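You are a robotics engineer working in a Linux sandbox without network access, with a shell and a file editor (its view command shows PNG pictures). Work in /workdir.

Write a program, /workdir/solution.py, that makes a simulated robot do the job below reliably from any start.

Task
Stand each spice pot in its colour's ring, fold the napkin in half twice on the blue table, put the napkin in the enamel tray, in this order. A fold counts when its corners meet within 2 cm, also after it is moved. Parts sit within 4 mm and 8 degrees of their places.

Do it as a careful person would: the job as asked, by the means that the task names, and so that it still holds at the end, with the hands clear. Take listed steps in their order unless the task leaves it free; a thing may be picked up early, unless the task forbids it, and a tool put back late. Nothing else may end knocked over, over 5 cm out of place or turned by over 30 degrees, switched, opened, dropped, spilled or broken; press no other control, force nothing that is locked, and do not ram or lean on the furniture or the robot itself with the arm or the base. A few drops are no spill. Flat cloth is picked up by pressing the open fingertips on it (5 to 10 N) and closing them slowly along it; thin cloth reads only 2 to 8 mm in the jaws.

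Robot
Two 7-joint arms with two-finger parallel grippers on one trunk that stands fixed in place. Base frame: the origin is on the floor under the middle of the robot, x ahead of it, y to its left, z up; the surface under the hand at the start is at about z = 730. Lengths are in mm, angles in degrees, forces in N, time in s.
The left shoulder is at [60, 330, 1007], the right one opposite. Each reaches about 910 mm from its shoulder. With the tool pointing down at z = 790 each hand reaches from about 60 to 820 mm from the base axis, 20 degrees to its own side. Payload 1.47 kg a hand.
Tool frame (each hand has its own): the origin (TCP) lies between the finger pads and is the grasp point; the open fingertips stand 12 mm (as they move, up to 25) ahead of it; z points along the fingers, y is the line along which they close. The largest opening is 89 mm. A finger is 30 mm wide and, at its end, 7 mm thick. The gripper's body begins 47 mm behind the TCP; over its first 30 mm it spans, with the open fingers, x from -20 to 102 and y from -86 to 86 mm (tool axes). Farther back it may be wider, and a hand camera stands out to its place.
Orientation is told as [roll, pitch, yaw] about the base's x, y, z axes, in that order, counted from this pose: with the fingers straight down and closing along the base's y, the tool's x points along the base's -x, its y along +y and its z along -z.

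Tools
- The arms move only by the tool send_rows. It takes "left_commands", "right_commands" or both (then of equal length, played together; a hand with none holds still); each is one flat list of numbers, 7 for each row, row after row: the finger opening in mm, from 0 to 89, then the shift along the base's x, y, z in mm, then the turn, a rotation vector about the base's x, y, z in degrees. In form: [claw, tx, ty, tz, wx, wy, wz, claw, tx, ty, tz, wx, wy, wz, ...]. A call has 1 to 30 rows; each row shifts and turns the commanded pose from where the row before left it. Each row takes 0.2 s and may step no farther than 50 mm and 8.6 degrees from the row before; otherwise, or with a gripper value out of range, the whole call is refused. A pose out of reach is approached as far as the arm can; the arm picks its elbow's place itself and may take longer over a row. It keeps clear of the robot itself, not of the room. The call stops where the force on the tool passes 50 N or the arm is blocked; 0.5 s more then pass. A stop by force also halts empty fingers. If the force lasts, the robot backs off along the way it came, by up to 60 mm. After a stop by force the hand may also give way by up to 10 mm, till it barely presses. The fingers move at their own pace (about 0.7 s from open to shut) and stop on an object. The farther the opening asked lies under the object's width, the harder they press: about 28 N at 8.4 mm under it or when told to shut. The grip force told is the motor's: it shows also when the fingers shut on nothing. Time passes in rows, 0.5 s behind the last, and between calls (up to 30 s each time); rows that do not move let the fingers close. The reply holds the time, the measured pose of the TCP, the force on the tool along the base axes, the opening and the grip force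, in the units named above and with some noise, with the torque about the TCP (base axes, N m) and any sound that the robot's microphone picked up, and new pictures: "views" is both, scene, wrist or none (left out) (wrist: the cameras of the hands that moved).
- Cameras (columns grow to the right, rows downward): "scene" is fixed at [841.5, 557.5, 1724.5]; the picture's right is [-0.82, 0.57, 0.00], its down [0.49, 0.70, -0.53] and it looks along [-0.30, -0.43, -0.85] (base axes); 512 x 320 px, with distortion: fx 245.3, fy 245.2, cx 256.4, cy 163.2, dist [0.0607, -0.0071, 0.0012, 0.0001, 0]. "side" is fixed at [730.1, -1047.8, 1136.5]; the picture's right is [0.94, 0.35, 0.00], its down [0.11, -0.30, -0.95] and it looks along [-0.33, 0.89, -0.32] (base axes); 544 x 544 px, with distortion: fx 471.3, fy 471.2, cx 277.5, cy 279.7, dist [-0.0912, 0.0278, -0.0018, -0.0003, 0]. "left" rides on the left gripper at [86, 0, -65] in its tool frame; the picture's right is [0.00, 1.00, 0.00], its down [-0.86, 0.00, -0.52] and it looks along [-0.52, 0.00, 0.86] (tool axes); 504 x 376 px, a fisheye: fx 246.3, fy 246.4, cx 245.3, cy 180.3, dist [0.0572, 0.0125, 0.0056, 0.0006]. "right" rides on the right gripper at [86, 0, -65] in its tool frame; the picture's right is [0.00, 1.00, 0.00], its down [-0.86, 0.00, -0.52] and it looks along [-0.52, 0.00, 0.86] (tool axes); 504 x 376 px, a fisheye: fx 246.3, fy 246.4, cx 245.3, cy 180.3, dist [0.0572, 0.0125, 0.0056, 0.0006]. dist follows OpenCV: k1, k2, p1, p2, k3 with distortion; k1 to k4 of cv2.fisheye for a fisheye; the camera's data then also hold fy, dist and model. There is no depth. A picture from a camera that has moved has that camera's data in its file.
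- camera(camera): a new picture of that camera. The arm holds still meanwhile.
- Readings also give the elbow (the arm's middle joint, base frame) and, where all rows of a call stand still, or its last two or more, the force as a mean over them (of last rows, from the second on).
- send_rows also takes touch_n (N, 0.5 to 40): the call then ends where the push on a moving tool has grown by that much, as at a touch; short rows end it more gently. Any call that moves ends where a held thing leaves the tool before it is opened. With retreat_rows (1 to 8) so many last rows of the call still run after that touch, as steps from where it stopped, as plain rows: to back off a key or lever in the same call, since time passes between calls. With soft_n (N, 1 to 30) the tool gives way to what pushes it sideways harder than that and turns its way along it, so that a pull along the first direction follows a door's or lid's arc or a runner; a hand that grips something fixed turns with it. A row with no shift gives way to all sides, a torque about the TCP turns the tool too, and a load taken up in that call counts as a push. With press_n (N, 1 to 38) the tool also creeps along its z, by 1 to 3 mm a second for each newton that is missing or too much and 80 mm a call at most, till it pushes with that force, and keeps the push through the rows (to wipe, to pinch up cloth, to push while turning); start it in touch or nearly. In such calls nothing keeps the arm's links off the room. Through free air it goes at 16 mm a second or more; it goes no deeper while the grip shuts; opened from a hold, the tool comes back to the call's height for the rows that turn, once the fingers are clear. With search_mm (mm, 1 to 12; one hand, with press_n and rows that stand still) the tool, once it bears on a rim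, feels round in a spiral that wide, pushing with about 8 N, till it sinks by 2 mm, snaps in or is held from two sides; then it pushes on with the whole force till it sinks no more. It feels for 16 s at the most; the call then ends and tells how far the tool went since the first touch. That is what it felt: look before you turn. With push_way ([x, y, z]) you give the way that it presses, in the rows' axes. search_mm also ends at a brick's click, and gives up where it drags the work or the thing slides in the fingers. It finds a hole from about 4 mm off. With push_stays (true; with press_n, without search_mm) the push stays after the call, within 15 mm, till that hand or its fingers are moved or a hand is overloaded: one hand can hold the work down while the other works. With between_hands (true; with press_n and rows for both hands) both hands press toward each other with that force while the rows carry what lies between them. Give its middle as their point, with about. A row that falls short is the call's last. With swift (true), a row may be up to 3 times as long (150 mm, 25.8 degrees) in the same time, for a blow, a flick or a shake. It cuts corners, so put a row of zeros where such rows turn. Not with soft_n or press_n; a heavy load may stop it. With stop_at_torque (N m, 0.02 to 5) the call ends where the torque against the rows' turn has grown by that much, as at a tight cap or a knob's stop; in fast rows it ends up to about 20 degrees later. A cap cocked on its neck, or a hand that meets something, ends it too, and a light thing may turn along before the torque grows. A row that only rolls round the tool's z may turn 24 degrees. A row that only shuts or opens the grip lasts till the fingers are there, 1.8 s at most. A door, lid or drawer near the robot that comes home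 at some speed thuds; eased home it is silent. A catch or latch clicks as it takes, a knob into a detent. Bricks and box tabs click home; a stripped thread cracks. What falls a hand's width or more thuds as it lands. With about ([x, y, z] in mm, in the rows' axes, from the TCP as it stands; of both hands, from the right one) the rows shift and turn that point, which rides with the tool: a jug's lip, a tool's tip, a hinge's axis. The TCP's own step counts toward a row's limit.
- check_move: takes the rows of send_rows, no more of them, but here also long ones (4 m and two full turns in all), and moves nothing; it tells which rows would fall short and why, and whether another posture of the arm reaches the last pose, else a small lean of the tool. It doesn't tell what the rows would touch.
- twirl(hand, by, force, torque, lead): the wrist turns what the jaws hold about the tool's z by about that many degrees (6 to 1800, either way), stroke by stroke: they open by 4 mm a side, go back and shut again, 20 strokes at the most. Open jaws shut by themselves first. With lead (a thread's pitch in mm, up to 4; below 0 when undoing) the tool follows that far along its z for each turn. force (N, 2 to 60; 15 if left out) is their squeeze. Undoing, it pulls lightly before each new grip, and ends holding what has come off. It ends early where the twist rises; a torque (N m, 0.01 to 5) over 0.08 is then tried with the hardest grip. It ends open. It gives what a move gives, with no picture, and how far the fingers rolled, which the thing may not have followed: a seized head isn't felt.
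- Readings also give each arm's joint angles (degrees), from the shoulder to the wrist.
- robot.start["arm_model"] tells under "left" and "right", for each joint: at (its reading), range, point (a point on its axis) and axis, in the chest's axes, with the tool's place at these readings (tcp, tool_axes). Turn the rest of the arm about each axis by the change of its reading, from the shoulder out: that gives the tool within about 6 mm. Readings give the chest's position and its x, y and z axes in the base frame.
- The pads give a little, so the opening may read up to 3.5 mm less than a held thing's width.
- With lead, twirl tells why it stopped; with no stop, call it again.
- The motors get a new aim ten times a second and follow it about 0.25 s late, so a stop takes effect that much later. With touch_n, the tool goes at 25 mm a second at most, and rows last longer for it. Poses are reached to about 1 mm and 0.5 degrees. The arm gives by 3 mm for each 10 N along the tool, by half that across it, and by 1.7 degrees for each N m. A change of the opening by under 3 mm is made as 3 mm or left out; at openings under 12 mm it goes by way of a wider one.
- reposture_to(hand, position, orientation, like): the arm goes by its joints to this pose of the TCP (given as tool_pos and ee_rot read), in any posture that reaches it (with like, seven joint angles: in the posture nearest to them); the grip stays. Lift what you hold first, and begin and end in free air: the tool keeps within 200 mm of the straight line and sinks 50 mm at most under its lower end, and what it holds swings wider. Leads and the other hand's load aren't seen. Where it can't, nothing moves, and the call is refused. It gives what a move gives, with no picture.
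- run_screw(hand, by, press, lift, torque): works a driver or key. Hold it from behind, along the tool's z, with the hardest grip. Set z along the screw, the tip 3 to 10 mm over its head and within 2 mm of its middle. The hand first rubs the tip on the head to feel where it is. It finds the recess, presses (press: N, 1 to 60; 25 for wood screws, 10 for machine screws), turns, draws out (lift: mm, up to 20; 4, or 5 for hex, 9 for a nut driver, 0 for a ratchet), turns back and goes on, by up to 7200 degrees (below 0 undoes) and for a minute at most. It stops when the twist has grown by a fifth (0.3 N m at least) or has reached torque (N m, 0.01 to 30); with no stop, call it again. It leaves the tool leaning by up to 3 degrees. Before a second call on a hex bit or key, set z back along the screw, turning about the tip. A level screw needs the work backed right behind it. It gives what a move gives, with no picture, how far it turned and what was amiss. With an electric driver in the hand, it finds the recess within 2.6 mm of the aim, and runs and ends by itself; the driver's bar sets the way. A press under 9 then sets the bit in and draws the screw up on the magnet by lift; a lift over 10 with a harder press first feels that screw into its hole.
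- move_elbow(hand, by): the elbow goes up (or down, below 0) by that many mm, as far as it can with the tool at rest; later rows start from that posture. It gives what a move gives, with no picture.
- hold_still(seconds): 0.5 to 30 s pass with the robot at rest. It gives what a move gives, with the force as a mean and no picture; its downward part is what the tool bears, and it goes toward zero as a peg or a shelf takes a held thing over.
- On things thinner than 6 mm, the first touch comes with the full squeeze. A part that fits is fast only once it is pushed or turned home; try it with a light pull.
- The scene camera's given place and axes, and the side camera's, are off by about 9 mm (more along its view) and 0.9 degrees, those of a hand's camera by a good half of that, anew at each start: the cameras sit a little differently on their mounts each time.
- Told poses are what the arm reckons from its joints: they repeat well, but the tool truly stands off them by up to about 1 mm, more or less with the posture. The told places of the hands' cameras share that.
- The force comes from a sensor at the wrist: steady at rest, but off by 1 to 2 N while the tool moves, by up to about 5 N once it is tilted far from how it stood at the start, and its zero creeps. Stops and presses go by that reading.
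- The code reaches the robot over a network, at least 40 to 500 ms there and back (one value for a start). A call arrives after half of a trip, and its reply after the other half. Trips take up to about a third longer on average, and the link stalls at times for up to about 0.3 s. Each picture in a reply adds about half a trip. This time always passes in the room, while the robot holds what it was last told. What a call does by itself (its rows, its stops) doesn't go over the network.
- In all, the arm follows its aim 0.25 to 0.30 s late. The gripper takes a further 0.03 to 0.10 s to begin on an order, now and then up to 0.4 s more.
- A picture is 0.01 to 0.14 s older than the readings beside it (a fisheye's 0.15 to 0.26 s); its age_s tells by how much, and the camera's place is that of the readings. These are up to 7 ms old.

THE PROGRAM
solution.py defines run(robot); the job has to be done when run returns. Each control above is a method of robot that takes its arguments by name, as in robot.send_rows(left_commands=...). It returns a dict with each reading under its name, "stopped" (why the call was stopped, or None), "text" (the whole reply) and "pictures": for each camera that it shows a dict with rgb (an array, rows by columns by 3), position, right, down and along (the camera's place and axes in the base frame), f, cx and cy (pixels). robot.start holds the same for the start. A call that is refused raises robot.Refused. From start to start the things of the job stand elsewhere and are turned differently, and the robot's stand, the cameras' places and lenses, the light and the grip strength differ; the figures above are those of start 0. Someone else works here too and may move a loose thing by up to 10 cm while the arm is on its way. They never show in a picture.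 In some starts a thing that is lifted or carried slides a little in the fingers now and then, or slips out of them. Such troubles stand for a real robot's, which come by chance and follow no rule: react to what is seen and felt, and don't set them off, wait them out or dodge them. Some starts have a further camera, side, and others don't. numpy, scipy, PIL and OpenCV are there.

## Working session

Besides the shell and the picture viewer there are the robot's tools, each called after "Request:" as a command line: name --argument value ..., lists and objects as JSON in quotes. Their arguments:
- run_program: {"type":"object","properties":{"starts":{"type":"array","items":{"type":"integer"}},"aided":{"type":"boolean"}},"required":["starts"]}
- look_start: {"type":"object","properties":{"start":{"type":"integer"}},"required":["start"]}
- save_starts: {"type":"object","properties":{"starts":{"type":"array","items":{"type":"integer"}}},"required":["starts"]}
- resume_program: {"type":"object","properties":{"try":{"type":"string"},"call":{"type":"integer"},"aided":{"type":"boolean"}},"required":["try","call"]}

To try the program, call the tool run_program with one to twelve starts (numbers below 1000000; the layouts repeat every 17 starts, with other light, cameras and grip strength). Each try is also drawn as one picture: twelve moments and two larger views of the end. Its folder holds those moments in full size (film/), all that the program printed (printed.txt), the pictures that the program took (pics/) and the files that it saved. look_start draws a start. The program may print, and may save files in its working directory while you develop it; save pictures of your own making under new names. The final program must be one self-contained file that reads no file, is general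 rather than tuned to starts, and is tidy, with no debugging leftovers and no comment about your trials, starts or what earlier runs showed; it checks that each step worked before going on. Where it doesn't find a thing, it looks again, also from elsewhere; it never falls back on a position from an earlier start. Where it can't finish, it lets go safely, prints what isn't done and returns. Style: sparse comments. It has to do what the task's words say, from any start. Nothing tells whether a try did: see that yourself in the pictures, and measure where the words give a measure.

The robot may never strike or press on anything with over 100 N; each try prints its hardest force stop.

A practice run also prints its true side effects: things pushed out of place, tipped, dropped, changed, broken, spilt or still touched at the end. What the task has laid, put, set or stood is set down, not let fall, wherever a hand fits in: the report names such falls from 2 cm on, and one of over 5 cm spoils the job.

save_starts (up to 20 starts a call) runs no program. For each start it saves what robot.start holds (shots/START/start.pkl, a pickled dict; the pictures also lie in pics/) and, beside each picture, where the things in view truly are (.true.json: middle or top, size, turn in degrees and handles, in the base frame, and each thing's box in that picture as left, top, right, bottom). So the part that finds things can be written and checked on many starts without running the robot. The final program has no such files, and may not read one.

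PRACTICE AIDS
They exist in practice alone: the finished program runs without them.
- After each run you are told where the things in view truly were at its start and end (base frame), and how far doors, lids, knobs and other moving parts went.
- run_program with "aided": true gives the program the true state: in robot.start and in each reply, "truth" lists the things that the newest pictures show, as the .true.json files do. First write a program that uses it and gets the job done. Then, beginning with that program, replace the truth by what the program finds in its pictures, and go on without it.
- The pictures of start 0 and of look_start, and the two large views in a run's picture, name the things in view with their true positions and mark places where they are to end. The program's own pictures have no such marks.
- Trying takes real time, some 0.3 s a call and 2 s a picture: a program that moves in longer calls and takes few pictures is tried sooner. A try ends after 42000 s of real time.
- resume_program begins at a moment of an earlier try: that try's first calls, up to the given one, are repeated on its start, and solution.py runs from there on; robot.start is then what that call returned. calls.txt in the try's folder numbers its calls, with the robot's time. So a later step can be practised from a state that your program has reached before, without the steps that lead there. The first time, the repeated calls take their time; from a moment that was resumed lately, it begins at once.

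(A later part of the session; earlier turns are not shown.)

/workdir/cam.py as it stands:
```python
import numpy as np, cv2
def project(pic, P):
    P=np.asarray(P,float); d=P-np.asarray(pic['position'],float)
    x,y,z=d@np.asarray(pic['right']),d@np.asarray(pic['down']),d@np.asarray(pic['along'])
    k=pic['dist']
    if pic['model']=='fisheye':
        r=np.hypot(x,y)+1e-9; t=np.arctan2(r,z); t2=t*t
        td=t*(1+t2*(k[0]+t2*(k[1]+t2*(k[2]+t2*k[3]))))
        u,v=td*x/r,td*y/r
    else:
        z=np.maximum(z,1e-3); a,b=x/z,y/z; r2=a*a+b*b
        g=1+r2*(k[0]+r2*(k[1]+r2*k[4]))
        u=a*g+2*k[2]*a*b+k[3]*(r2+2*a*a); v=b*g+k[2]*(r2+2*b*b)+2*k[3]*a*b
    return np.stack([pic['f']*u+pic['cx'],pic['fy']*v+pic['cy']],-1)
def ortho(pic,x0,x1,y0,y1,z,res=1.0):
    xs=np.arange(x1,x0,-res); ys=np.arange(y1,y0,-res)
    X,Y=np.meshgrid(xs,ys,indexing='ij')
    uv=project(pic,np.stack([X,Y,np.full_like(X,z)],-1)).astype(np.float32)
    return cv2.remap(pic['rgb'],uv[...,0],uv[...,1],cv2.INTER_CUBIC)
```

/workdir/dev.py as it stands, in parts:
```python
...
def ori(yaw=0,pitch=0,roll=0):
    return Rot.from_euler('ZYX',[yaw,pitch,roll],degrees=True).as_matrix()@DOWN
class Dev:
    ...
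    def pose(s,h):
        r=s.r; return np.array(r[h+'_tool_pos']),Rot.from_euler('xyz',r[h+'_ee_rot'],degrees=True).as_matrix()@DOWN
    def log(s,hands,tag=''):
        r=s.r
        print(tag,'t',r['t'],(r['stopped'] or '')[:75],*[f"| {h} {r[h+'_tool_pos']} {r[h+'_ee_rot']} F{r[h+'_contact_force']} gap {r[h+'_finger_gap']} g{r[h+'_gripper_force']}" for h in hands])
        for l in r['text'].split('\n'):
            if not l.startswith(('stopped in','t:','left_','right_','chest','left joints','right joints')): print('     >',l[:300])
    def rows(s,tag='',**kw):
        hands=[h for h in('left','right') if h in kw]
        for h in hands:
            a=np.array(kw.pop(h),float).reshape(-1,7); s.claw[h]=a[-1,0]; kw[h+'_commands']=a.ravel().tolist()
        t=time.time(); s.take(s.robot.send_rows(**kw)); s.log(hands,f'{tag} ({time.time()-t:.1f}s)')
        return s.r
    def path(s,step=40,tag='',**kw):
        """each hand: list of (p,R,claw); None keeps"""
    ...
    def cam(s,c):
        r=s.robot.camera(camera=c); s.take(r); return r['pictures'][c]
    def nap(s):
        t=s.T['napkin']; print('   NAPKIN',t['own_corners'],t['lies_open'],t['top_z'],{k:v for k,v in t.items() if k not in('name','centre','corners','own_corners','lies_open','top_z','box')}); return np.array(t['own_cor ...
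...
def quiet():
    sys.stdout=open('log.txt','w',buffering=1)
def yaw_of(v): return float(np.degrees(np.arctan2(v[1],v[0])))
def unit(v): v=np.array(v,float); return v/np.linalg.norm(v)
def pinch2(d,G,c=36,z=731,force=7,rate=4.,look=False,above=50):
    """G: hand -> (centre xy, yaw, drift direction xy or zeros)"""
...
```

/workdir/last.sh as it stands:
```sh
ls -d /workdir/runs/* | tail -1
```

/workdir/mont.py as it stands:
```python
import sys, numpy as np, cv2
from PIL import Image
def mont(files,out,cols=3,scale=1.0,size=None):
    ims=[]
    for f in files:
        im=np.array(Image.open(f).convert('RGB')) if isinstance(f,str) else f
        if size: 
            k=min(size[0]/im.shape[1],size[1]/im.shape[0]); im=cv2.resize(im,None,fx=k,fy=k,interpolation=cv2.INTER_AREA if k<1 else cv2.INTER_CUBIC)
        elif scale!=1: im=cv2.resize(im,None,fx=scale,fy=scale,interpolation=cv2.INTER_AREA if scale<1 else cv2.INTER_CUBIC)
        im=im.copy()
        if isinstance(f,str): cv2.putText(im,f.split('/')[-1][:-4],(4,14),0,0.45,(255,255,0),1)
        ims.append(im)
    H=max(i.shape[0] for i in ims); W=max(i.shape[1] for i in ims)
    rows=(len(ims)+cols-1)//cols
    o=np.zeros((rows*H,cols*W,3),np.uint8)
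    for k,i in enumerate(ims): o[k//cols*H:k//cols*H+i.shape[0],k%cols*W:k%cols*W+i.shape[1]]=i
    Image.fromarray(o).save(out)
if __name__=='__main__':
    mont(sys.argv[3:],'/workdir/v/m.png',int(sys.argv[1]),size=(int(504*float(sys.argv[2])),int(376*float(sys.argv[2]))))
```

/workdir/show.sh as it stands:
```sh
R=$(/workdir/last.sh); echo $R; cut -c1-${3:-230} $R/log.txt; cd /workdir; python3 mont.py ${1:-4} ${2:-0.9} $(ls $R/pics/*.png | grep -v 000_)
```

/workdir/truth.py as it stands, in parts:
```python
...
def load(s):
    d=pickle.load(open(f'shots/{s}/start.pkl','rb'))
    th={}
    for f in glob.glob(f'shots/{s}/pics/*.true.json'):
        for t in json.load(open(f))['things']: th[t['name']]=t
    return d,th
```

View /workdir/v/m.png

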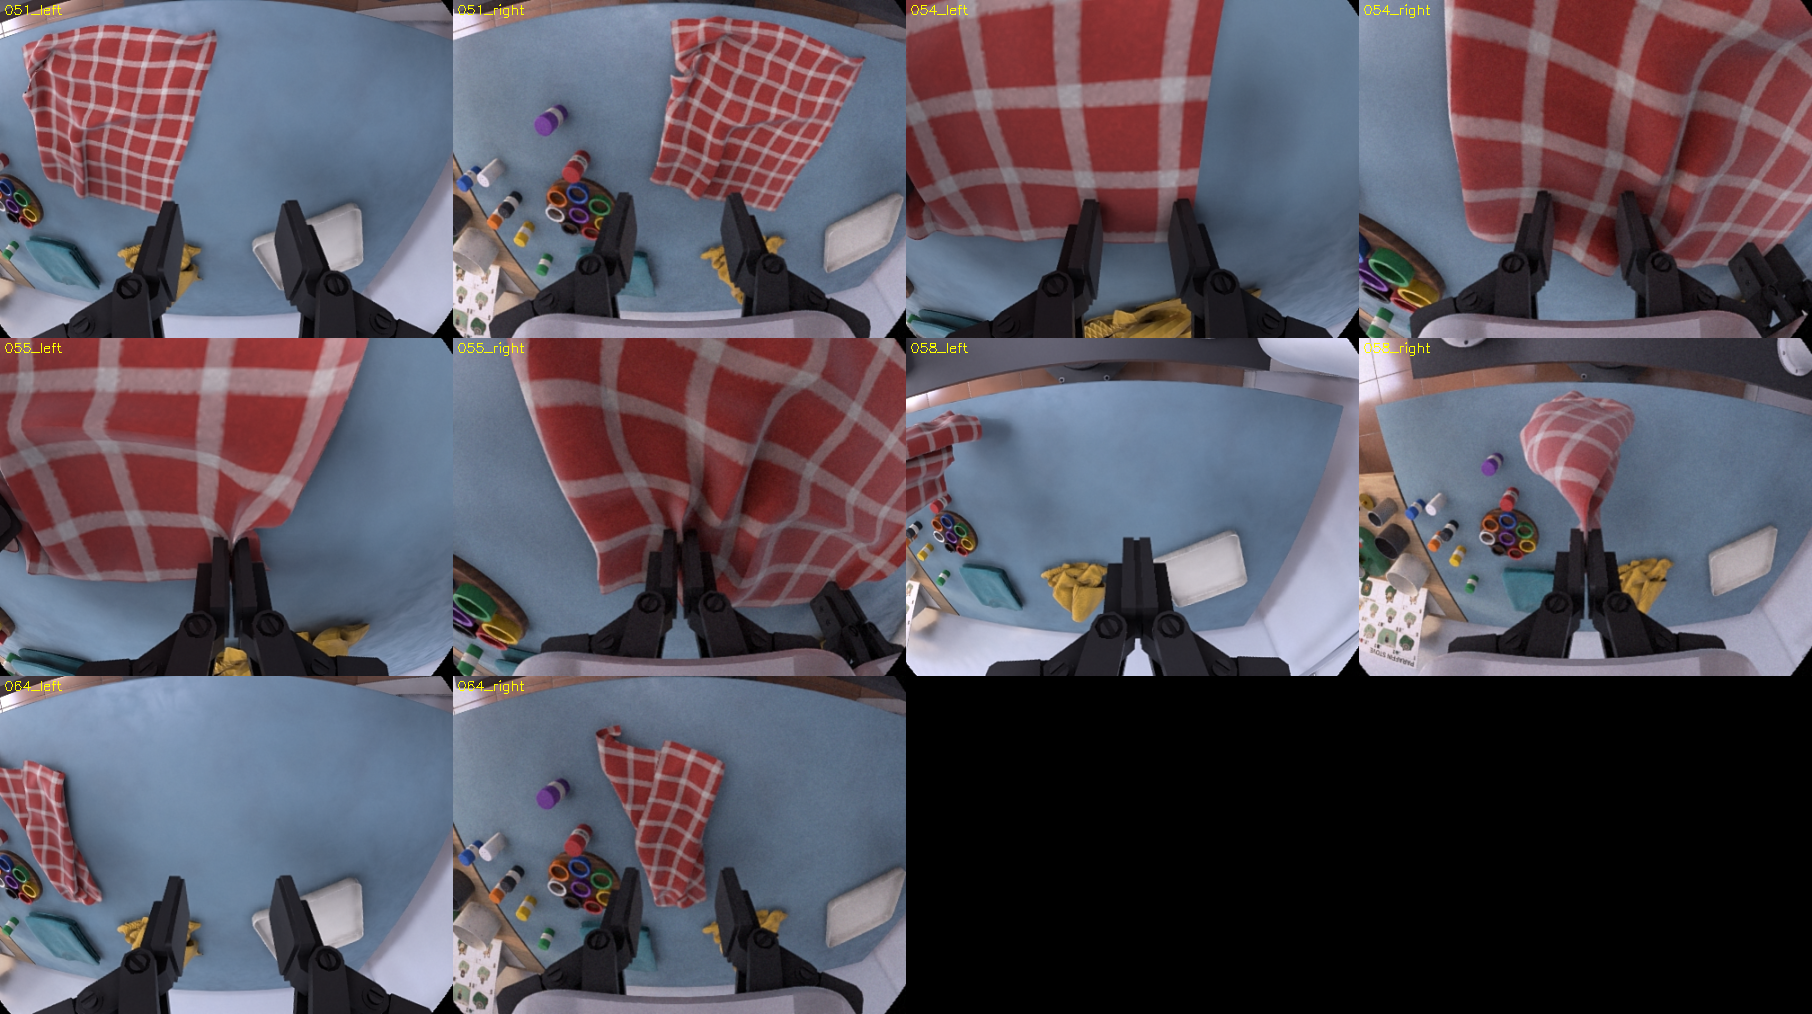

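```bash
cd /workdir; cat >> cam.py <<'E'
import json
from PIL import Image
def loadpic(f):
    f=f[:-4] if f.endswith('.png') else f
    p=json.load(open(f+'.json')); p['rgb']=np.array(Image.open(f+'.png').convert('RGB'))
    for k in('position','right','down','along','dist'): p[k]=np.array(p[k],float)
    return p
E
python3 - <<'E'
from cam import *
ims=[ortho(loadpic(f'runs/008_start5/pics/049_{h}'),200,620,-180,240,731,0.5) for h in('left','right')]
for im in ims:
    for k in range(0,840,100): cv2.line(im,(k,0),(k,12),(0,0,0),1); cv2.line(im,(0,k),(12,k),(0,0,0),1)
Image.fromarray(np.hstack(ims)).save('v/m.png')
E
```

```text
(no output)
```

View /workdir/v/m.png

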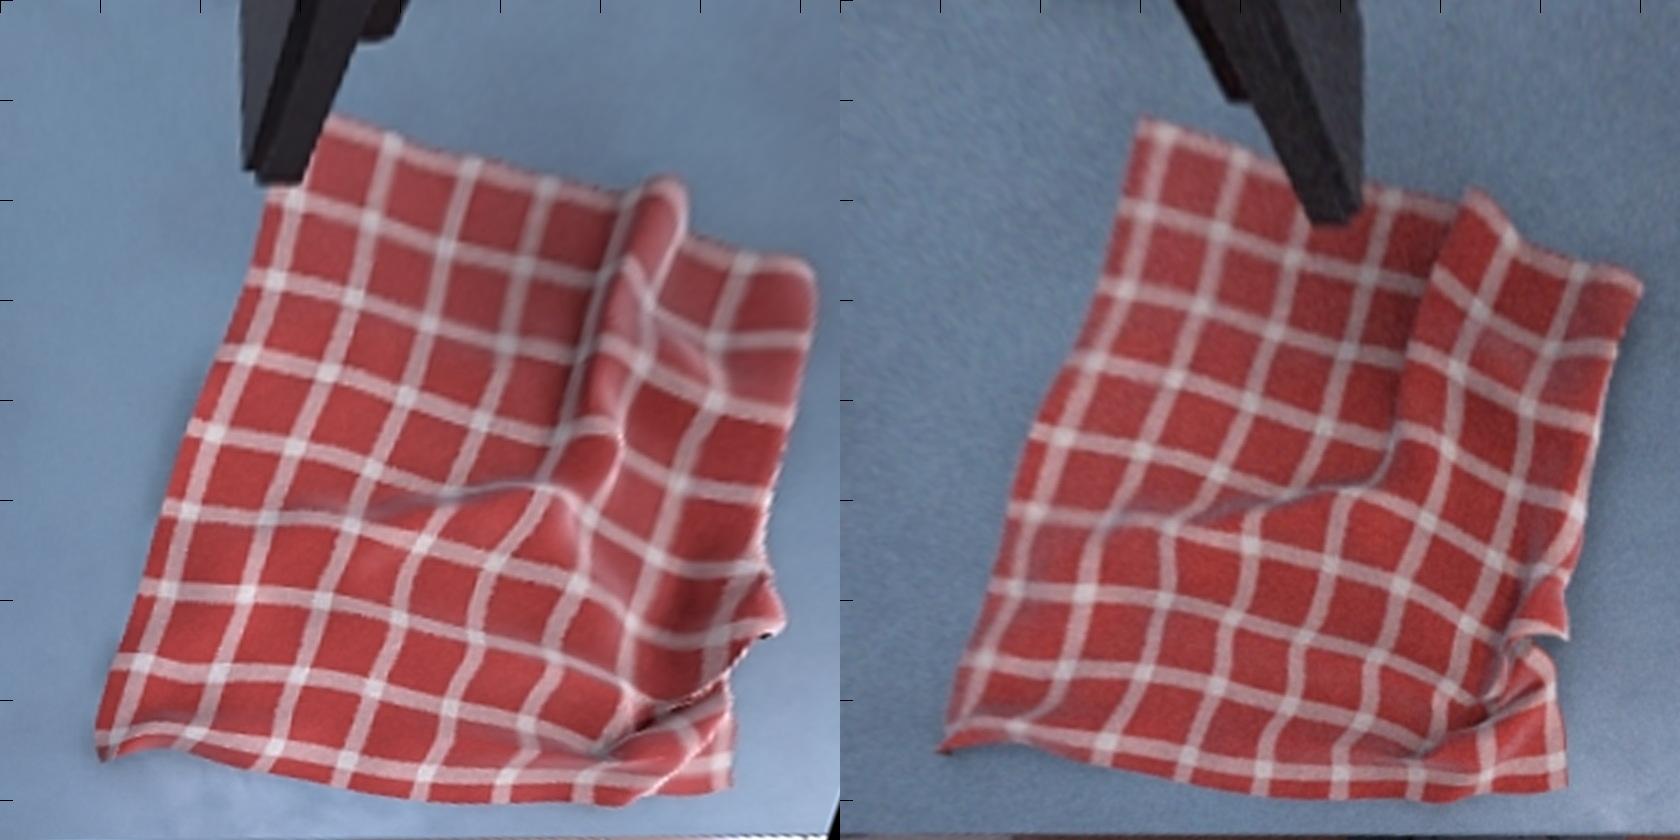

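```bash
cd /workdir; cat >> dev.py <<'E'
def both(d,pts,w=125,y=40,yaw=0,**kw): return d.path(left=[([x,y+w,z],ori(yaw)) for x,z in pts],right=[([x,y-w,z],ori(yaw)) for x,z in pts],**kw)
def half(d): return float(np.linalg.norm(d.pose('left')[0]-d.pose('right')[0])/2)
def stretch(d,n=25):
    d.rows(left=[[0,0,4,0,0,0,0]]*n,right=[[0,0,-4,0,0,0,0]]*n,touch_n=1.5,tag='stretch'); print('   span',2*half(d)); return half(d)-2
E
cat > solution.py <<'E'
import sys; sys.path.insert(0,'/workdir')
from dev import *
def run(robot):
    quiet(); d=Dev(robot); C=d.nap()[:,:2]
    aL=unit(C[0]-C[3]); bL=np.array([-aL[1],aL[0]]); 
    aR=unit([-1,0.1]); bR=-np.array([-aR[1],aR[0]])
    pinch2(d,{'left':(C[3]+20*aL+27*bL,yaw_of(-aL),bL),'right':(np.array([478,-160])+20*aR+27*bR,yaw_of(-aR),bR)},rate=6); d.nap()
    d.rows(left=[[0]*7]*3,right=[[0]*7]*3)
    w=half(d)-8
    both(d,[(480,850),(330,1050),(250,1120)],w=w)
    w=stretch(d); d.nap()
    both(d,[(240,1085),(320,1020),(520,820),(585,762)],w=w,step=30); d.nap()
    d.rows(left=[[44,0,0,0,0,0,0]]*2,right=[[44,0,0,0,0,0,0]]*2)
    both(d,[(585,850)],w=w); 
    d.path(left=[([340,200,980],)],right=[([340,-120,980],)],views='wrist'); C=d.nap()[:,:2]
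    aL=unit(C[3]-C[0]); bL=-np.array([-aL[1],aL[0]]); 
    aR=unit(C[2]-C[1]); bR=np.array([-aR[1],aR[0]])
    pinch2(d,{'left':(C[0]+20*aL+27*bL,yaw_of(aL),bL),'right':(C[1]+20*aR+27*bR,yaw_of(aR),bR)},rate=6,look=True); d.nap()
    d.rows(left=[[0]*7]*3,right=[[0]*7]*3)
    w=half(d)-8
    both(d,[(350,850),(500,1050),(590,1120)],w=w)
    w=stretch(d); d.nap()
    both(d,[(600,1085),(520,1020),(320,820),(255,762)],w=w,step=30); d.nap()
    d.rows(left=[[44,0,0,0,0,0,0]]*2,right=[[44,0,0,0,0,0,0]]*2)
    both(d,[(255,850)],w=w); 
    d.path(left=[([340,200,980],)],right=[([340,-120,980],)],views='wrist'); C=d.nap()[:,:2]
E
```

```text
(no output)
```

Request:
resume_program --try "008_start5" --call 35 --aided true

```text
start 5: the program ran to its end; ended at 118 s after 20 calls; force stops 0; side effects: none; picture: runs/010_start5/film.png
truly, at the start (base frame, mm): spice stand middle [548.0, -306.0, 743.0], turned -89.0 degrees; salt pot middle [447.0, -472.0, 758.0], turned 93.0 degrees; pepper pot middle [526.0, -462.0, 758.0], turned -37.0 degrees; chilli pot middle [431.0, -278.0, 758.0], turned -115.0 degrees; turmeric pot middle [618.0, -467.0, 758.0], turned 65.0 degrees; coriander pot middle [743.0, -465.0, 758.0], turned -32.0 degrees; cumin pot middle [463.0, -546.0, 758.0], turned -77.0 degrees; ginger pot middle [567.0, -519.0, 758.0], turned -179.0 degrees; cloves pot middle [350.0, -302.0, 758.0], turned 116.0 degrees; napkin middle [679.0, 411.0, 749.0], its own corners [[565.0, 458.0, 735.0], [634.0, 261.0, 735.0], [787.0, 335.0, 735.0], [718.0, 545.0, 735.0]], 39% lying open; blue table top [640.0, 45.0, 730.0], turned -90.0 degrees; linen tray top [681.0, 411.0, 734.0], turned -64.0 degrees; folded teal t-shirt middle [778.0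, -262.0, 761.0], turned -89.0 degrees; folded teal t-shirt middle [789.0, -269.0, 740.0], turned -91.0 degrees
truly, at the end (base frame, mm): spice stand middle [548.0, -306.0, 743.0], turned -89.0 degrees; salt pot middle [447.0, -472.0, 758.0], turned 93.0 degrees; pepper pot middle [526.0, -462.0, 758.0], turned -37.0 degrees; chilli pot middle [431.0, -278.0, 758.0], turned -115.0 degrees; turmeric pot middle [618.0, -467.0, 758.0], turned 65.0 degrees; coriander pot middle [743.0, -465.0, 758.0], turned -32.0 degrees; cumin pot middle [463.0, -546.0, 758.0], turned -77.0 degrees; ginger pot middle [567.0, -519.0, 758.0], turned -179.0 degrees; cloves pot middle [350.0, -302.0, 758.0], turned 116.0 degrees; napkin middle [407.0, 42.0, 732.0], its own corners [[230.0, 194.0, 731.0], [259.0, -114.0, 731.0], [578.0, -110.0, 731.0], [501.0, 131.0, 731.0]], 92% lying open; blue table top [640.0, 45.0, 730.0], turned -90.0 degrees; linen tray top [681.0, 411.0, 734.0], turned -64.0 degrees
```

```bash
cd /workdir; sed -i "s/{r\[h+'_ee_rot'\]} F/y{r[h+'_ee_rot'][2]} F/; s/f\"| {h} /f\"| {h[0]} /" dev.py; ./show.sh 4 0.9 | sed 's/\[[-0-9., ]*\] F/F/g'
```

```text
/workdir/runs/010_start5
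   NAPKIN [[239.0, 184.0, 731.0], [225.0, -126.0, 731.0], [482.0, -113.0, 731.0], [563.0, 90.0, 731.0]] 0.78 763.0 {}
 (2.5s) t 75.6  | left [535.1, 68.8, 758.0] F[0.0, 0.0, -1.0] gap 35.6 g0.1 | right [460.6, -131.3, 759.1] F[0.1, 0.1, -0.1] gap 36.1 g0.1
press (4.6s) t 76.8  | left [535.7, 68.2, 756.2] F[-1.1, 1.7, 8.5] gap 36.1 g1.0 | right [461.7, -130.9, 756.3] F[-1.5, -0.1, 8.2] gap 36.3 g1.2
pinch (11.2s) t 79.0  | left [533.1, 54.5, 756.5] F[0.6, 1.3, 6.3] gap 2.0 g28.5 | right [463.5, -116.8, 756.5] F[-1.2, -1.5, 9.1] gap 1.1 g27.9
   NAPKIN [[270.0, 198.0, 731.0], [210.0, -120.0, 731.0], [481.0, -109.0, 730.0], [554.0, 65.0, 731.0]] 0.75 756.0 {}
 (7.2s) t 80.2  | left [533.0, 54.5, 756.5] F[0.8, 1.2, 6.1] gap 2.0 g28.0 | right [463.5, -116.8, 756.5] F[-1.2, -1.5, 9.2] gap 1.1 g27.7
 (16.9s) t 83.7  | left [248.7, 125.0, 1115.3] F[0.0, 0.2, -0.4] gap 2.0 g28.4 | right [248.6, -44.1, 1117.2] F[0.1, 0.0, 0.0] gap 1.1 g28.1
stretch (11.6s) t 85.9 stopped in row 8 (left hand): the force on the tool changed by as much as w | left [249.1, 150.1, 1115.7] F[-0.1, -0.5, -0.4] gap 2.0 g28.2 | right [248.9, -69.8, 1117.2] [-0.1, -0.1, 0.0] 
   span 219.9052068505882
   NAPKIN [[225.0, 204.0, 833.0], [233.0, -104.0, 808.0], [271.0, -43.0, 1014.0], [262.0, 166.0, 1083.0]] 0.2 1103.0 {}
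 (19.5s) t 90.3  | left [585.1, 147.7, 762.1] F[0.2, -0.3, -0.1] gap 2.0 g28.4 | right [584.8, -68.2, 761.6] F[0.1, -0.1, 1.3] gap 0.9 g27.7
   NAPKIN [[304.0, 199.0, 731.0], [306.0, -126.0, 732.0], [540.0, -60.0, 731.0], [598.0, 163.0, 731.0]] 0.81 759.0 {}
 (3.5s) t 91.8  | left [584.2, 148.6, 762.0] F[-0.1, -0.1, -0.2] gap 44.0 g0.0 | right [584.6, -68.4, 762.0] F[0.2, -0.3, 0.1] gap 43.6 g0.1
 (2.1s) t 93.0  | left [585.6, 148.0, 850.8] F[0.1, 0.3, -0.6] gap 44.0 g0.2 | right [584.6, -68.0, 849.7] F[0.1, -0.1, -0.4] gap 43.6 g0.0
 (3.1s) t 96.0  | left [340.0, 200.3, 980.2] F[0.1, 0.3, -0.4] gap 44.0 g0.1 | right [340.8, -119.6, 980.8] F[0.1, -0.3, -0.2] gap 44.0 g0.1
   NAPKIN [[304.0, 199.0, 731.0], [306.0, -126.0, 732.0], [543.0, -59.0, 731.0], [610.0, 177.0, 731.0]] 0.82 760.0 {}
 (2.0s) t 98.1  | left [321.8, 170.3, 759.0] F[-0.4, 0.1, -0.4] gap 36.1 g0.2 | right [318.0, -94.3, 757.8] F[0.2, 0.1, 0.0] gap 36.1 g0.1
press (3.8s) t 99.3  | left [322.2, 169.5, 755.8] F[-1.4, 1.9, 9.9] gap 36.3 g1.1 | right [318.3, -93.2, 755.9] F[-2.0, -2.0, 11.3] gap 36.1 g0.9
pinch (10.9s) t 101.6  | left [322.1, 155.0, 755.9] F[0.2, 1.7, 6.5] gap 2.0 g25.5 | right [314.5, -79.6, 756.4] F[-0.1, -1.0, 6.3] gap 1.5 g28.1
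   NAPKIN [[305.0, 169.0, 730.0], [297.0, -97.0, 730.0], [538.0, -59.0, 731.0], [611.0, 178.0, 731.0]] 0.77 761.0 {}
 (6.8s) t 102.9  | left [322.1, 155.0, 755.9] F[0.1, 1.6, 5.8] gap 2.0 g25.1 | right [314.5, -79.6, 756.4] F[0.0, -1.0, 6.1] gap 1.5 g28.0
 (34.5s) t 106.9  | left [588.9, 149.2, 1118.2] F[-0.1, 0.2, -0.7] gap 2.0 g25.3 | right [588.1, -69.2, 1118.9] F[0.2, 0.2, -0.1] gap 1.5 g27.8
stretch (8.4s) t 108.7 stopped in row 6 (left hand): the force on the tool changed by as much as w | left [588.8, 165.5, 1118.3] F[-0.1, -1.2, -0.6] gap 2.0 g25.6 | right [587.7, -84.9, 1118.1] F[0
   span 250.4024959939497
   NAPKIN [[568.0, 174.0, 1082.0], [561.0, -87.0, 1081.0], [583.0, -58.0, 765.0], [621.0, 245.0, 837.0]] 0.13 1104.0 {}
 (44.0s) t 114.2  | left [255.7, 163.1, 762.3] F[-0.1, -0.3, -0.4] gap 2.0 g24.9 | right [255.7, -83.8, 761.7] F[0.3, 0.1, 0.3] gap 1.5 g28.0
   NAPKIN [[235.0, 175.0, 731.0], [266.0, -100.0, 731.0], [578.0, -110.0, 731.0], [501.0, 131.0, 731.0]] 0.89 751.0 {}
 (4.3s) t 115.6  | left [255.6, 163.2, 762.2] F[-0.2, 0.1, -0.5] gap 43.6 g0.1 | right [255.6, -83.8, 761.7] F[0.2, -0.1, 0.0] gap 43.1 g0.0
 (1.7s) t 116.8  | left [255.2, 163.0, 850.3] F[-0.1, 0.3, -0.9] gap 43.6 g0.1 | right [255.3, -83.5, 850.8] F[0.2, 0.0, 0.1] gap 43.1 g0.0
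 (2.2s) t 118.4  | left [339.4, 199.9, 979.5] F[0.0, 0.2, -0.7] gap 43.6 g0.1 | right [339.8, -119.8, 979.7] F[0.0, -0.2, 0.1] gap 43.1 g0.1
   NAPKIN [[230.0, 194.0, 731.0], [259.0, -114.0, 731.0], [578.0, -110.0, 731.0], [501.0, 131.0, 731.0]] 0.92 750.0 {}
```

View /workdir/v/m.png

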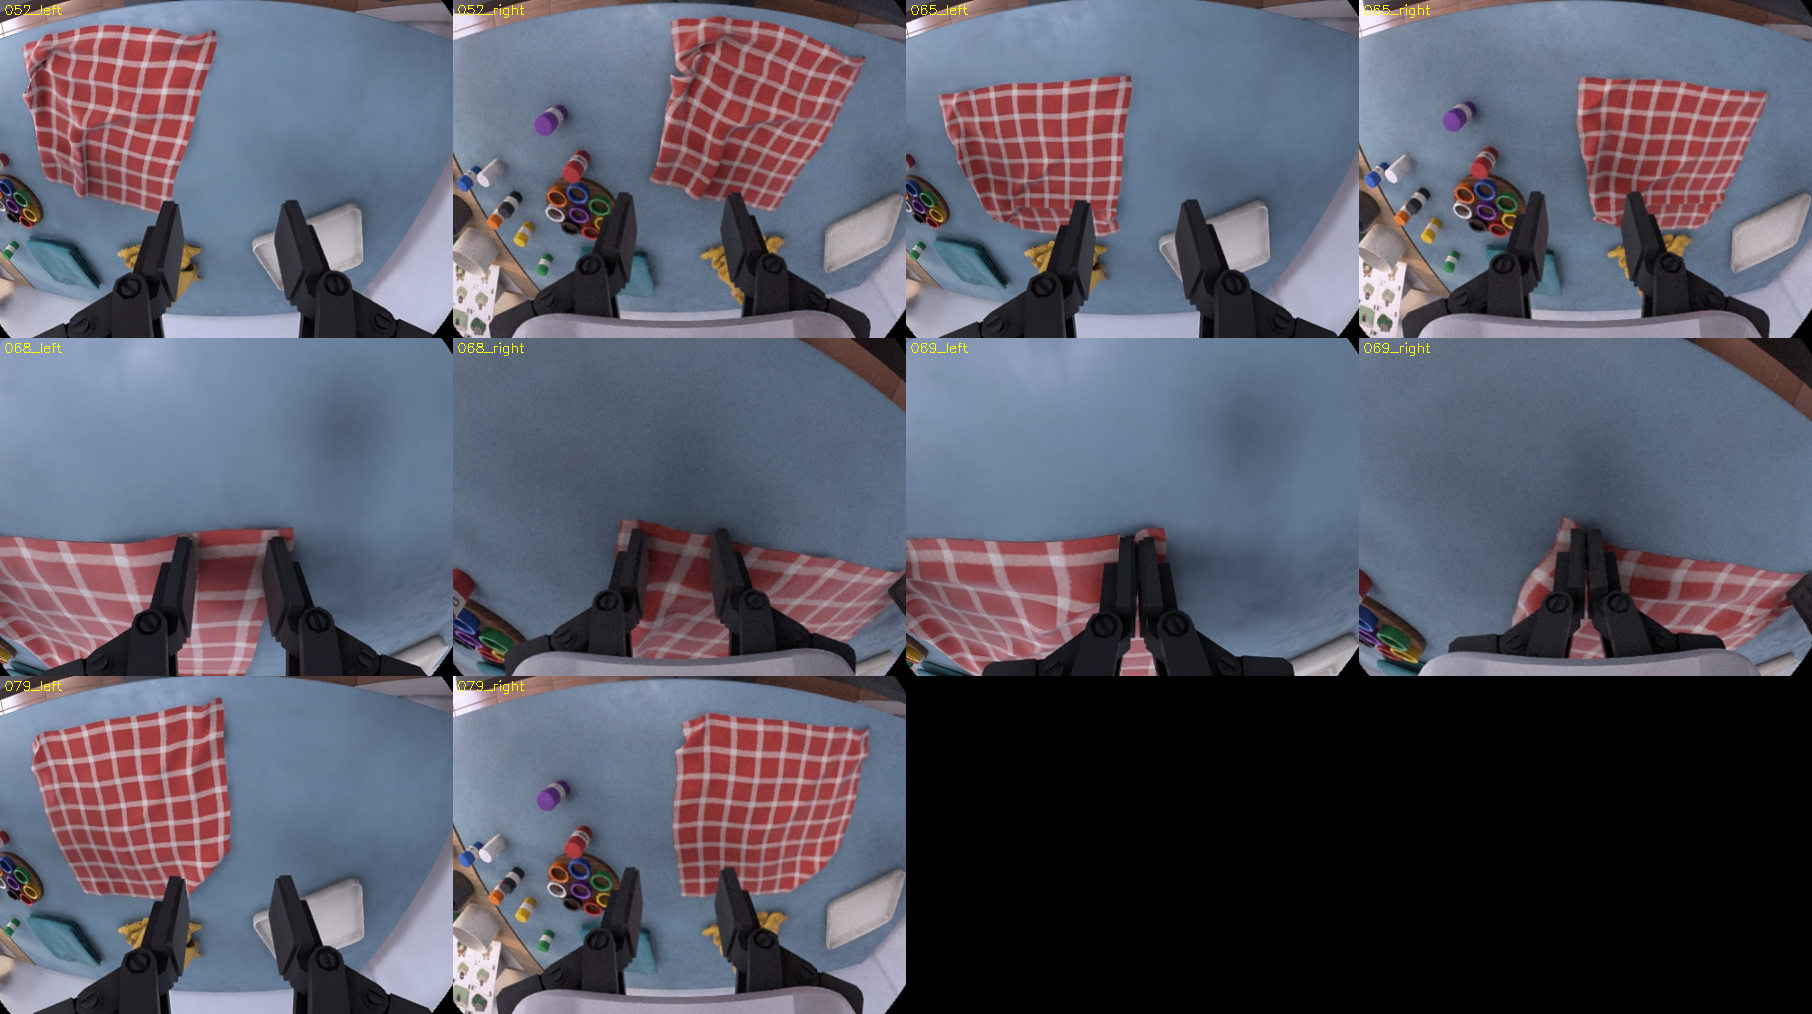

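```bash
cd /workdir; cat >> dev.py <<'E'
def both(d,pts,w=125,y=40,yaw=270,**kw): return d.path(left=[([x,y+w,z],ori(yaw)) for x,z in pts],right=[([x,y-w,z],ori(-yaw)) for x,z in pts],**kw)
E
cat > solution.py <<'E'
import sys; sys.path.insert(0,'/workdir')
from dev import *
def run(robot):
    quiet(); d=Dev(robot); C=d.nap()[:,:2]
    for y in(90,180,270): both(d,[(350,950)],w=220,yaw=y)
    print(d.r['left_joint angles'],d.r['right_joint angles'])
    aL=unit([1,0.05]); bL=-np.array([-aL[1],aL[0]]); 
    aR=unit([1,-0.05]); bR=np.array([-aR[1],aR[0]])
    pinch2(d,{'left':(C[0]+27*aL+20*bL,yaw_of(aL)+270,aL),'right':(C[1]+27*aR+20*bR,yaw_of(aR)-270,aR)},rate=6,look=True); d.nap()
    print(d.r['left_joint angles'],d.r['right_joint angles'])
    w=half(d)-8
    both(d,[(350,850),(500,1050),(600,1120)],w=w)
    w=stretch(d); d.nap(); d.cam('scene')
    print(d.r['left_joint angles'],d.r['right_joint angles'])
    both(d,[(620,1085),(520,1020),(320,820),(255,762)],w=w,step=30); d.nap()
    d.rows(left=[[44,0,0,0,0,0,0]]*2,right=[[44,0,0,0,0,0,0]]*2)
    both(d,[(255,850)],w=w); 
    both(d,[(420,980)],w=130,views='wrist');  C=d.nap()[:,:2]
E
```

```text
(no output)
```

Request:
resume_program --try "010_start5" --call 55 --aided true

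```text
start 5: the program ran to its end; ended at 149 s after 13 calls; force stops 0; side effects: none; picture: runs/011_start5/film.png
truly, at the start (base frame, mm): spice stand middle [548.0, -306.0, 743.0], turned -89.0 degrees; salt pot middle [447.0, -472.0, 758.0], turned 93.0 degrees; pepper pot middle [526.0, -462.0, 758.0], turned -37.0 degrees; chilli pot middle [431.0, -278.0, 758.0], turned -115.0 degrees; turmeric pot middle [618.0, -467.0, 758.0], turned 65.0 degrees; coriander pot middle [743.0, -465.0, 758.0], turned -32.0 degrees; cumin pot middle [463.0, -546.0, 758.0], turned -77.0 degrees; ginger pot middle [567.0, -519.0, 758.0], turned -179.0 degrees; cloves pot middle [350.0, -302.0, 758.0], turned 116.0 degrees; napkin middle [679.0, 411.0, 749.0], its own corners [[565.0, 458.0, 735.0], [634.0, 261.0, 735.0], [787.0, 335.0, 735.0], [718.0, 545.0, 735.0]], 39% lying open; blue table top [640.0, 45.0, 730.0], turned -90.0 degrees; linen tray top [681.0, 411.0, 734.0], turned -64.0 degrees; folded teal t-shirt middle [778.0, -262.0, 761.0], turned -89.0 degrees; folded teal t-shirt middle [789.0, -269.0, 740.0], turned -91.0 degrees
truly, at the end (base frame, mm): spice stand middle [548.0, -306.0, 743.0], turned -89.0 degrees; salt pot middle [447.0, -472.0, 758.0], turned 93.0 degrees; pepper pot middle [526.0, -462.0, 758.0], turned -37.0 degrees; chilli pot middle [431.0, -278.0, 758.0], turned -115.0 degrees; turmeric pot middle [618.0, -467.0, 758.0], turned 65.0 degrees; coriander pot middle [743.0, -465.0, 758.0], turned -32.0 degrees; cumin pot middle [463.0, -546.0, 758.0], turned -77.0 degrees; ginger pot middle [567.0, -519.0, 758.0], turned -179.0 degrees; cloves pot middle [350.0, -302.0, 758.0], turned 116.0 degrees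; napkin middle [379.0, 15.0, 731.0], its own corners [[232.0, 209.0, 731.0], [215.0, -117.0, 731.0], [513.0, -170.0, 731.0], [533.0, 143.0, 731.0]], 95% lying open; blue table top [640.0, 45.0, 730.0], turned -90.0 degrees; linen tray top [681.0, 411.0, 734.0], turned -64.0 degrees; yellow t-shirt middle [730.0, 53.0, 763.0], its own corners (two of the hem, then the upper outer ends) [[677.0, -26.0, 732.0], [657.0, 149.0, 735.0], [725.0, 120.0, 731.0], [733.0, 31.0, 731.0]], the middle of its top edge [747.0, 117.0, 732.0], 18% lying open; enamel tray middle [681.0, 411.0, 742.0], turned -64.0 degrees
```

```bash
cd /workdir; ./show.sh 4 0.9
```

```text
/workdir/runs/011_start5
   NAPKIN [[230.0, 194.0, 731.0], [259.0, -114.0, 731.0], [578.0, -110.0, 731.0], [501.0, 131.0, 731.0]] 0.92 750.0 {}
 (2.1s) t 121.5  | l [350.6, 259.2, 950.5] y89.9 F[-0.1, 0.3, -0.3] gap 43.6 g0.1 | r [349.4, -180.0, 949.6] y-90.2 F[0.3, 0.2, 0.3] gap 43.1 g0.1
 (2.4s) t 125.3  | l [348.6, 261.4, 950.6] y-180.0 F[-0.2, 0.0, -0.6] gap 43.6 g0.1 | r [351.1, -180.0, 949.5] y-179.6 F[0.2, 0.0, 0.1] gap 43.1 g0.1
 (2.4s) t 128.3  | l [349.8, 260.1, 950.1] y-89.7 F[-0.1, 0.3, 0.0] gap 43.6 g0.0 | r [349.4, -179.6, 949.7] y89.9 F[0.3, -0.4, 0.1] gap 43.1 g0.0
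[-136.5, 37.6, 153.7, 149.5, -17.3, 66.4, 119.6] [15.2, -28.0, 11.0, 145.8, 6.2, 61.7, 112.1]
 (2.7s) t 130.4  | l [257.0, 175.1, 758.1] y-87.3 F[-0.5, 0.3, -0.8] gap 35.6 g0.0 | r [287.0, -95.2, 759.2] y87.0 F[0.2, -0.1, 0.2] gap 35.2 g0.1
press (5.1s) t 131.7  | l [258.6, 174.2, 755.3] y-87.3 F[-2.1, 1.4, 10.8] gap 36.1 g1.6 | r [288.2, -94.6, 756.0] y87.1 F[-1.8, -2.2, 12.5] gap 36.1 g1.2
pinch (11.4s) t 133.9  | l [273.3, 175.2, 755.9] y-87.3 F[-0.4, 0.3, 2.1] gap 1.5 g28.1 | r [302.5, -95.0, 756.2] y86.9 F[-2.2, 0.3, 9.7] gap 1.5 g28.3
   NAPKIN [[260.0, 196.0, 739.0], [279.0, -118.0, 731.0], [544.0, -139.0, 731.0], [502.0, 120.0, 731.0]] 0.82 756.0 {}
[-116.0, 9.8, 147.0, 170.2, -16.6, 18.7, 139.9] [15.9, 3.8, 27.1, 156.0, -4.9, 20.9, 140.7]
 (14.3s) t 137.6  | l [599.6, 168.1, 1118.2] y-90.0 F[-0.2, 0.5, -1.0] gap 1.5 g27.5 | r [599.6, -88.6, 1117.8] y90.2 F[-0.1, 0.0, 0.3] gap 1.5 g28.4
stretch (7.3s) t 139.6 stopped in row 7 (left hand): the force on the tool changed by as much as w | l [599.4, 186.7, 1117.6] y-90.0 F[-0.2, -1.0, -0.6] gap 1.5 g28.1 | r [599.7, -107.1, 1118.2] y90.1 F[0.2, 1.0, -0.1] gap 1.5 g27
   span 293.8007658260951
   NAPKIN [[594.0, 221.0, 1092.0], [574.0, -114.0, 1071.0], [580.0, -163.0, 835.0], [589.0, 149.0, 797.0]] 0.14 1104.0 {}
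[-132.7, -24.5, 132.8, 67.2, 17.8, 95.3, 94.6] [11.5, 27.6, 18.2, 55.8, -8.4, 97.9, 116.5]
 (20.9s) t 144.1  | l [254.4, 185.5, 762.2] y-90.0 F[-0.4, -0.5, -0.4] gap 1.5 g28.2 | r [254.7, -105.0, 762.2] y90.2 F[0.3, 0.1, 0.5] gap 1.5 g28.1
   NAPKIN [[244.0, 218.0, 743.0], [222.0, -116.0, 731.0], [513.0, -170.0, 731.0], [533.0, 143.0, 731.0]] 0.93 750.0 {}
 (4.1s) t 145.5  | l [254.4, 184.5, 762.9] y-90.0 F[-0.3, 0.0, -0.3] gap 43.6 g0.1 | r [254.4, -105.1, 761.8] y90.1 F[0.2, -0.1, 0.3] gap 43.6 g0.0
 (1.6s) t 146.7  | l [255.0, 185.3, 849.5] y-90.1 F[-0.6, 0.0, -0.5] gap 43.6 g0.1 | r [254.5, -104.7, 850.1] y90.1 F[0.0, -0.1, 0.4] gap 43.6 g0.1
 (2.5s) t 149.3  | l [420.0, 169.4, 980.6] y-90.0 F[-0.2, -0.1, -0.3] gap 43.6 g0.0 | r [420.3, -89.0, 979.7] y90.1 F[0.0, -0.3, 0.0] gap 43.6 g0.1
   NAPKIN [[232.0, 209.0, 731.0], [215.0, -117.0, 731.0], [513.0, -170.0, 731.0], [533.0, 143.0, 731.0]] 0.95 746.0 {}
```

View /workdir/v/m.png

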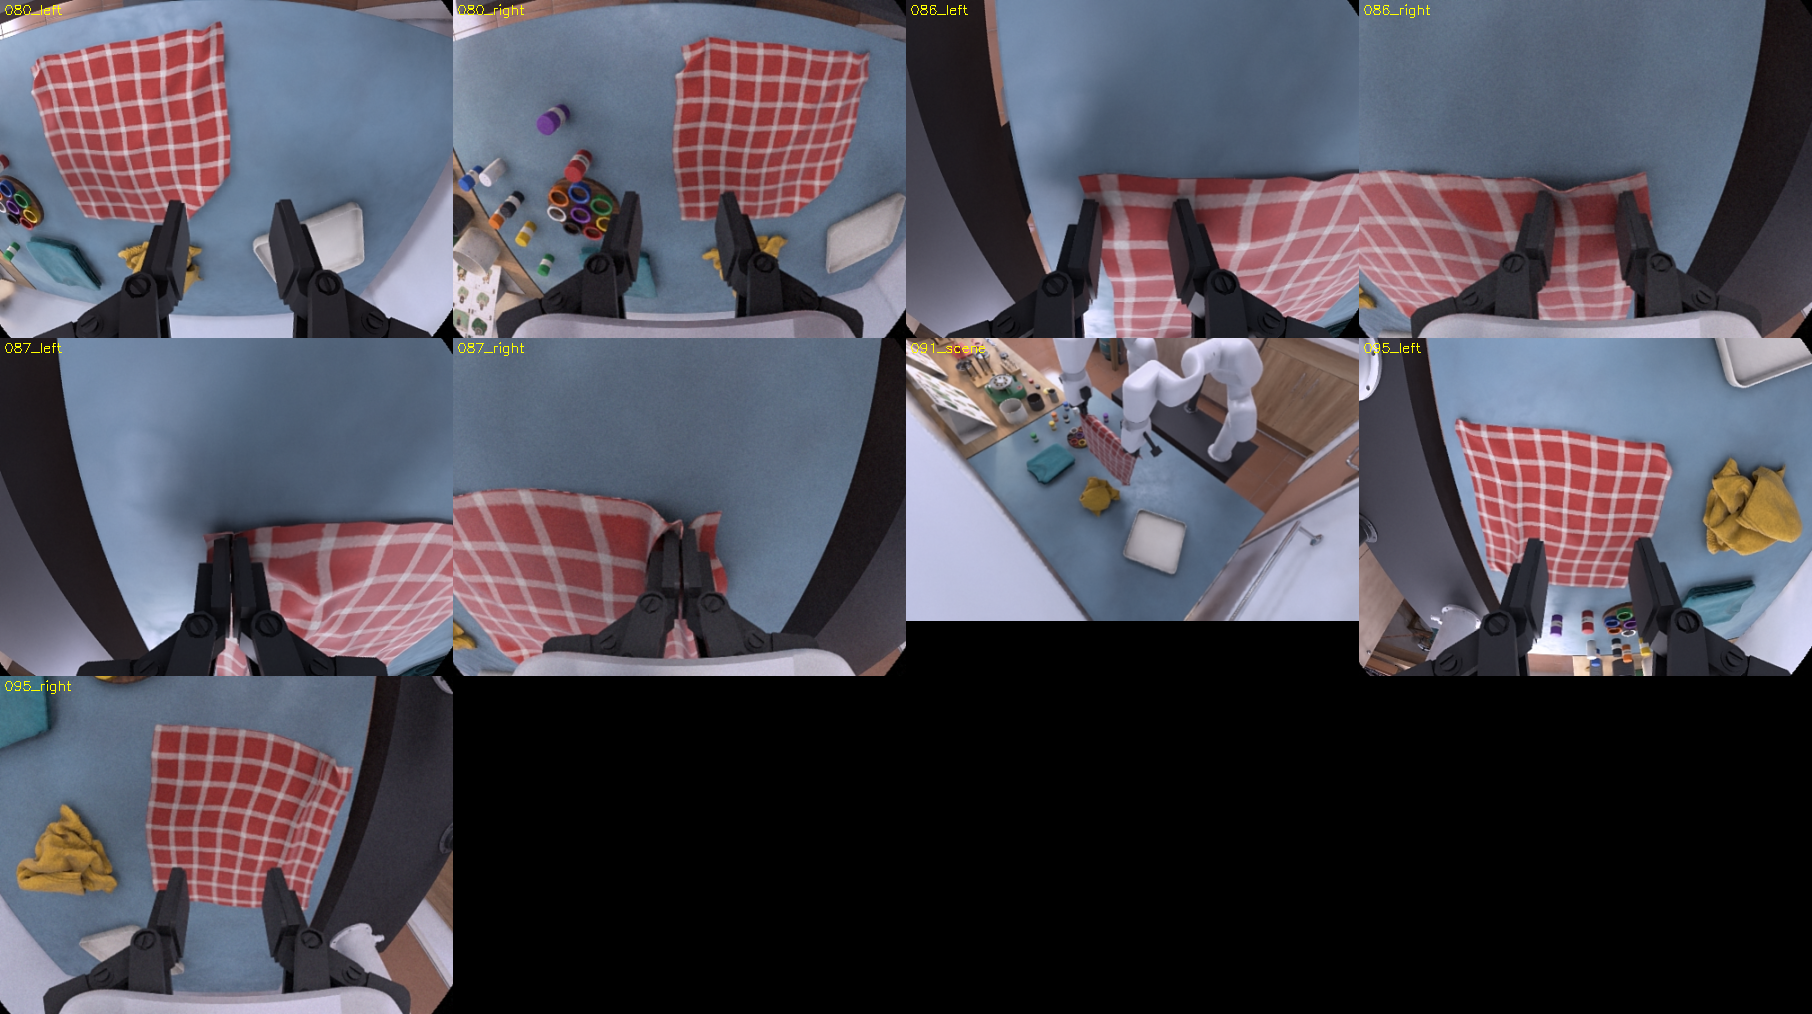

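```bash
cd /workdir; cat > orth.py <<'E'
import sys; from cam import *; from mont import mont
x,y,r=map(float,sys.argv[1:4]); res=2*r/480
ims=[]
for f in sys.argv[4:]:
    im=ortho(loadpic(f),x-r,x+r,y-r,y+r,731,res)
    for k in range(0,480,int(round(50/res))): cv2.line(im,(k,0),(k,8),(0,0,0),1); cv2.line(im,(0,k),(8,k),(0,0,0),1)
    cv2.putText(im,f.split('/')[-1][:-4],(10,25),0,0.5,(255,255,0),1); ims.append(im)
mont(ims,'/workdir/v/m.png',min(4,len(ims)))
E
python3 orth.py 400 30 240 runs/011_start5/pics/080_{left,right}.png runs/011_start5/pics/095_{left,right}.png
```

```text
(no output)
```

View /workdir/v/m.png

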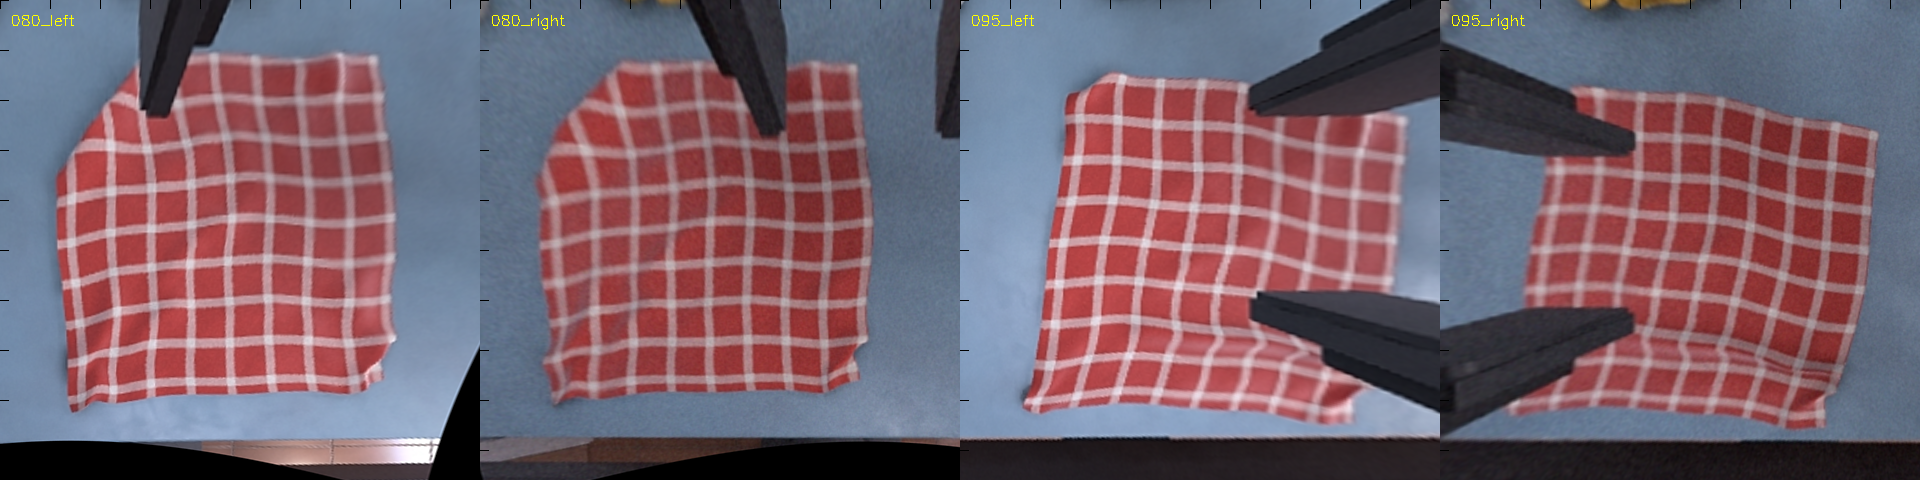

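```bash
cd /workdir; cat >> dev.py <<'E'
def arc(a,b,hgt,n=10,z0=758,z1=762):
    out=[]
    for t in np.linspace(0,1,n+1)[1:]:
        s=(1-np.cos(np.pi*t))/2; p=np.array(a[:2])*(1-s)+np.array(b[:2])*s
        out.append([p[0],p[1],z0+(z1-z0)*s+hgt*np.sin(np.pi*t)])
    return out
E
cat > solution.py <<'E'
import sys; sys.path.insert(0,'/workdir')
from dev import *
def run(robot):
    quiet(); d=Dev(robot); C=d.nap()[:,:2]
    aL=unit([1,-0.1]); bL=-np.array([-aL[1],aL[0]]); 
    aR=unit([1,-0.1]); bR=np.array([-aR[1],aR[0]])
    pinch2(d,{'left':(C[0]+24*aL+20*bL,yaw_of(aL)+270,aL),'right':(C[1]+24*aR+20*bR,yaw_of(aR)-270,aR)},c=30,rate=6); C=d.nap()[:,:2]
    tL=np.array([545,155])-10*aL+20*bL; tR=C[2]-10*aR+20*bR
    d.path(left=[(p,) for p in arc(d.pose('left')[0],tL,110,z1=768)],right=[(p,) for p in arc(d.pose('right')[0],tR,110,z1=768)],views='wrist'); d.nap()
    d.rows(left=[[44,0,0,0,0,0,0]]*2,right=[[44,0,0,0,0,0,0]]*2,views='wrist'); d.nap()
    d.rows(left=[[44,5,0,15,0,0,0]]*4,right=[[44,5,0,15,0,0,0]]*4); d.nap()
    both(d,[(450,980)],w=130,y=0,views='wrist');  C=d.nap()[:,:2]
E
```

```text
(no output)
```

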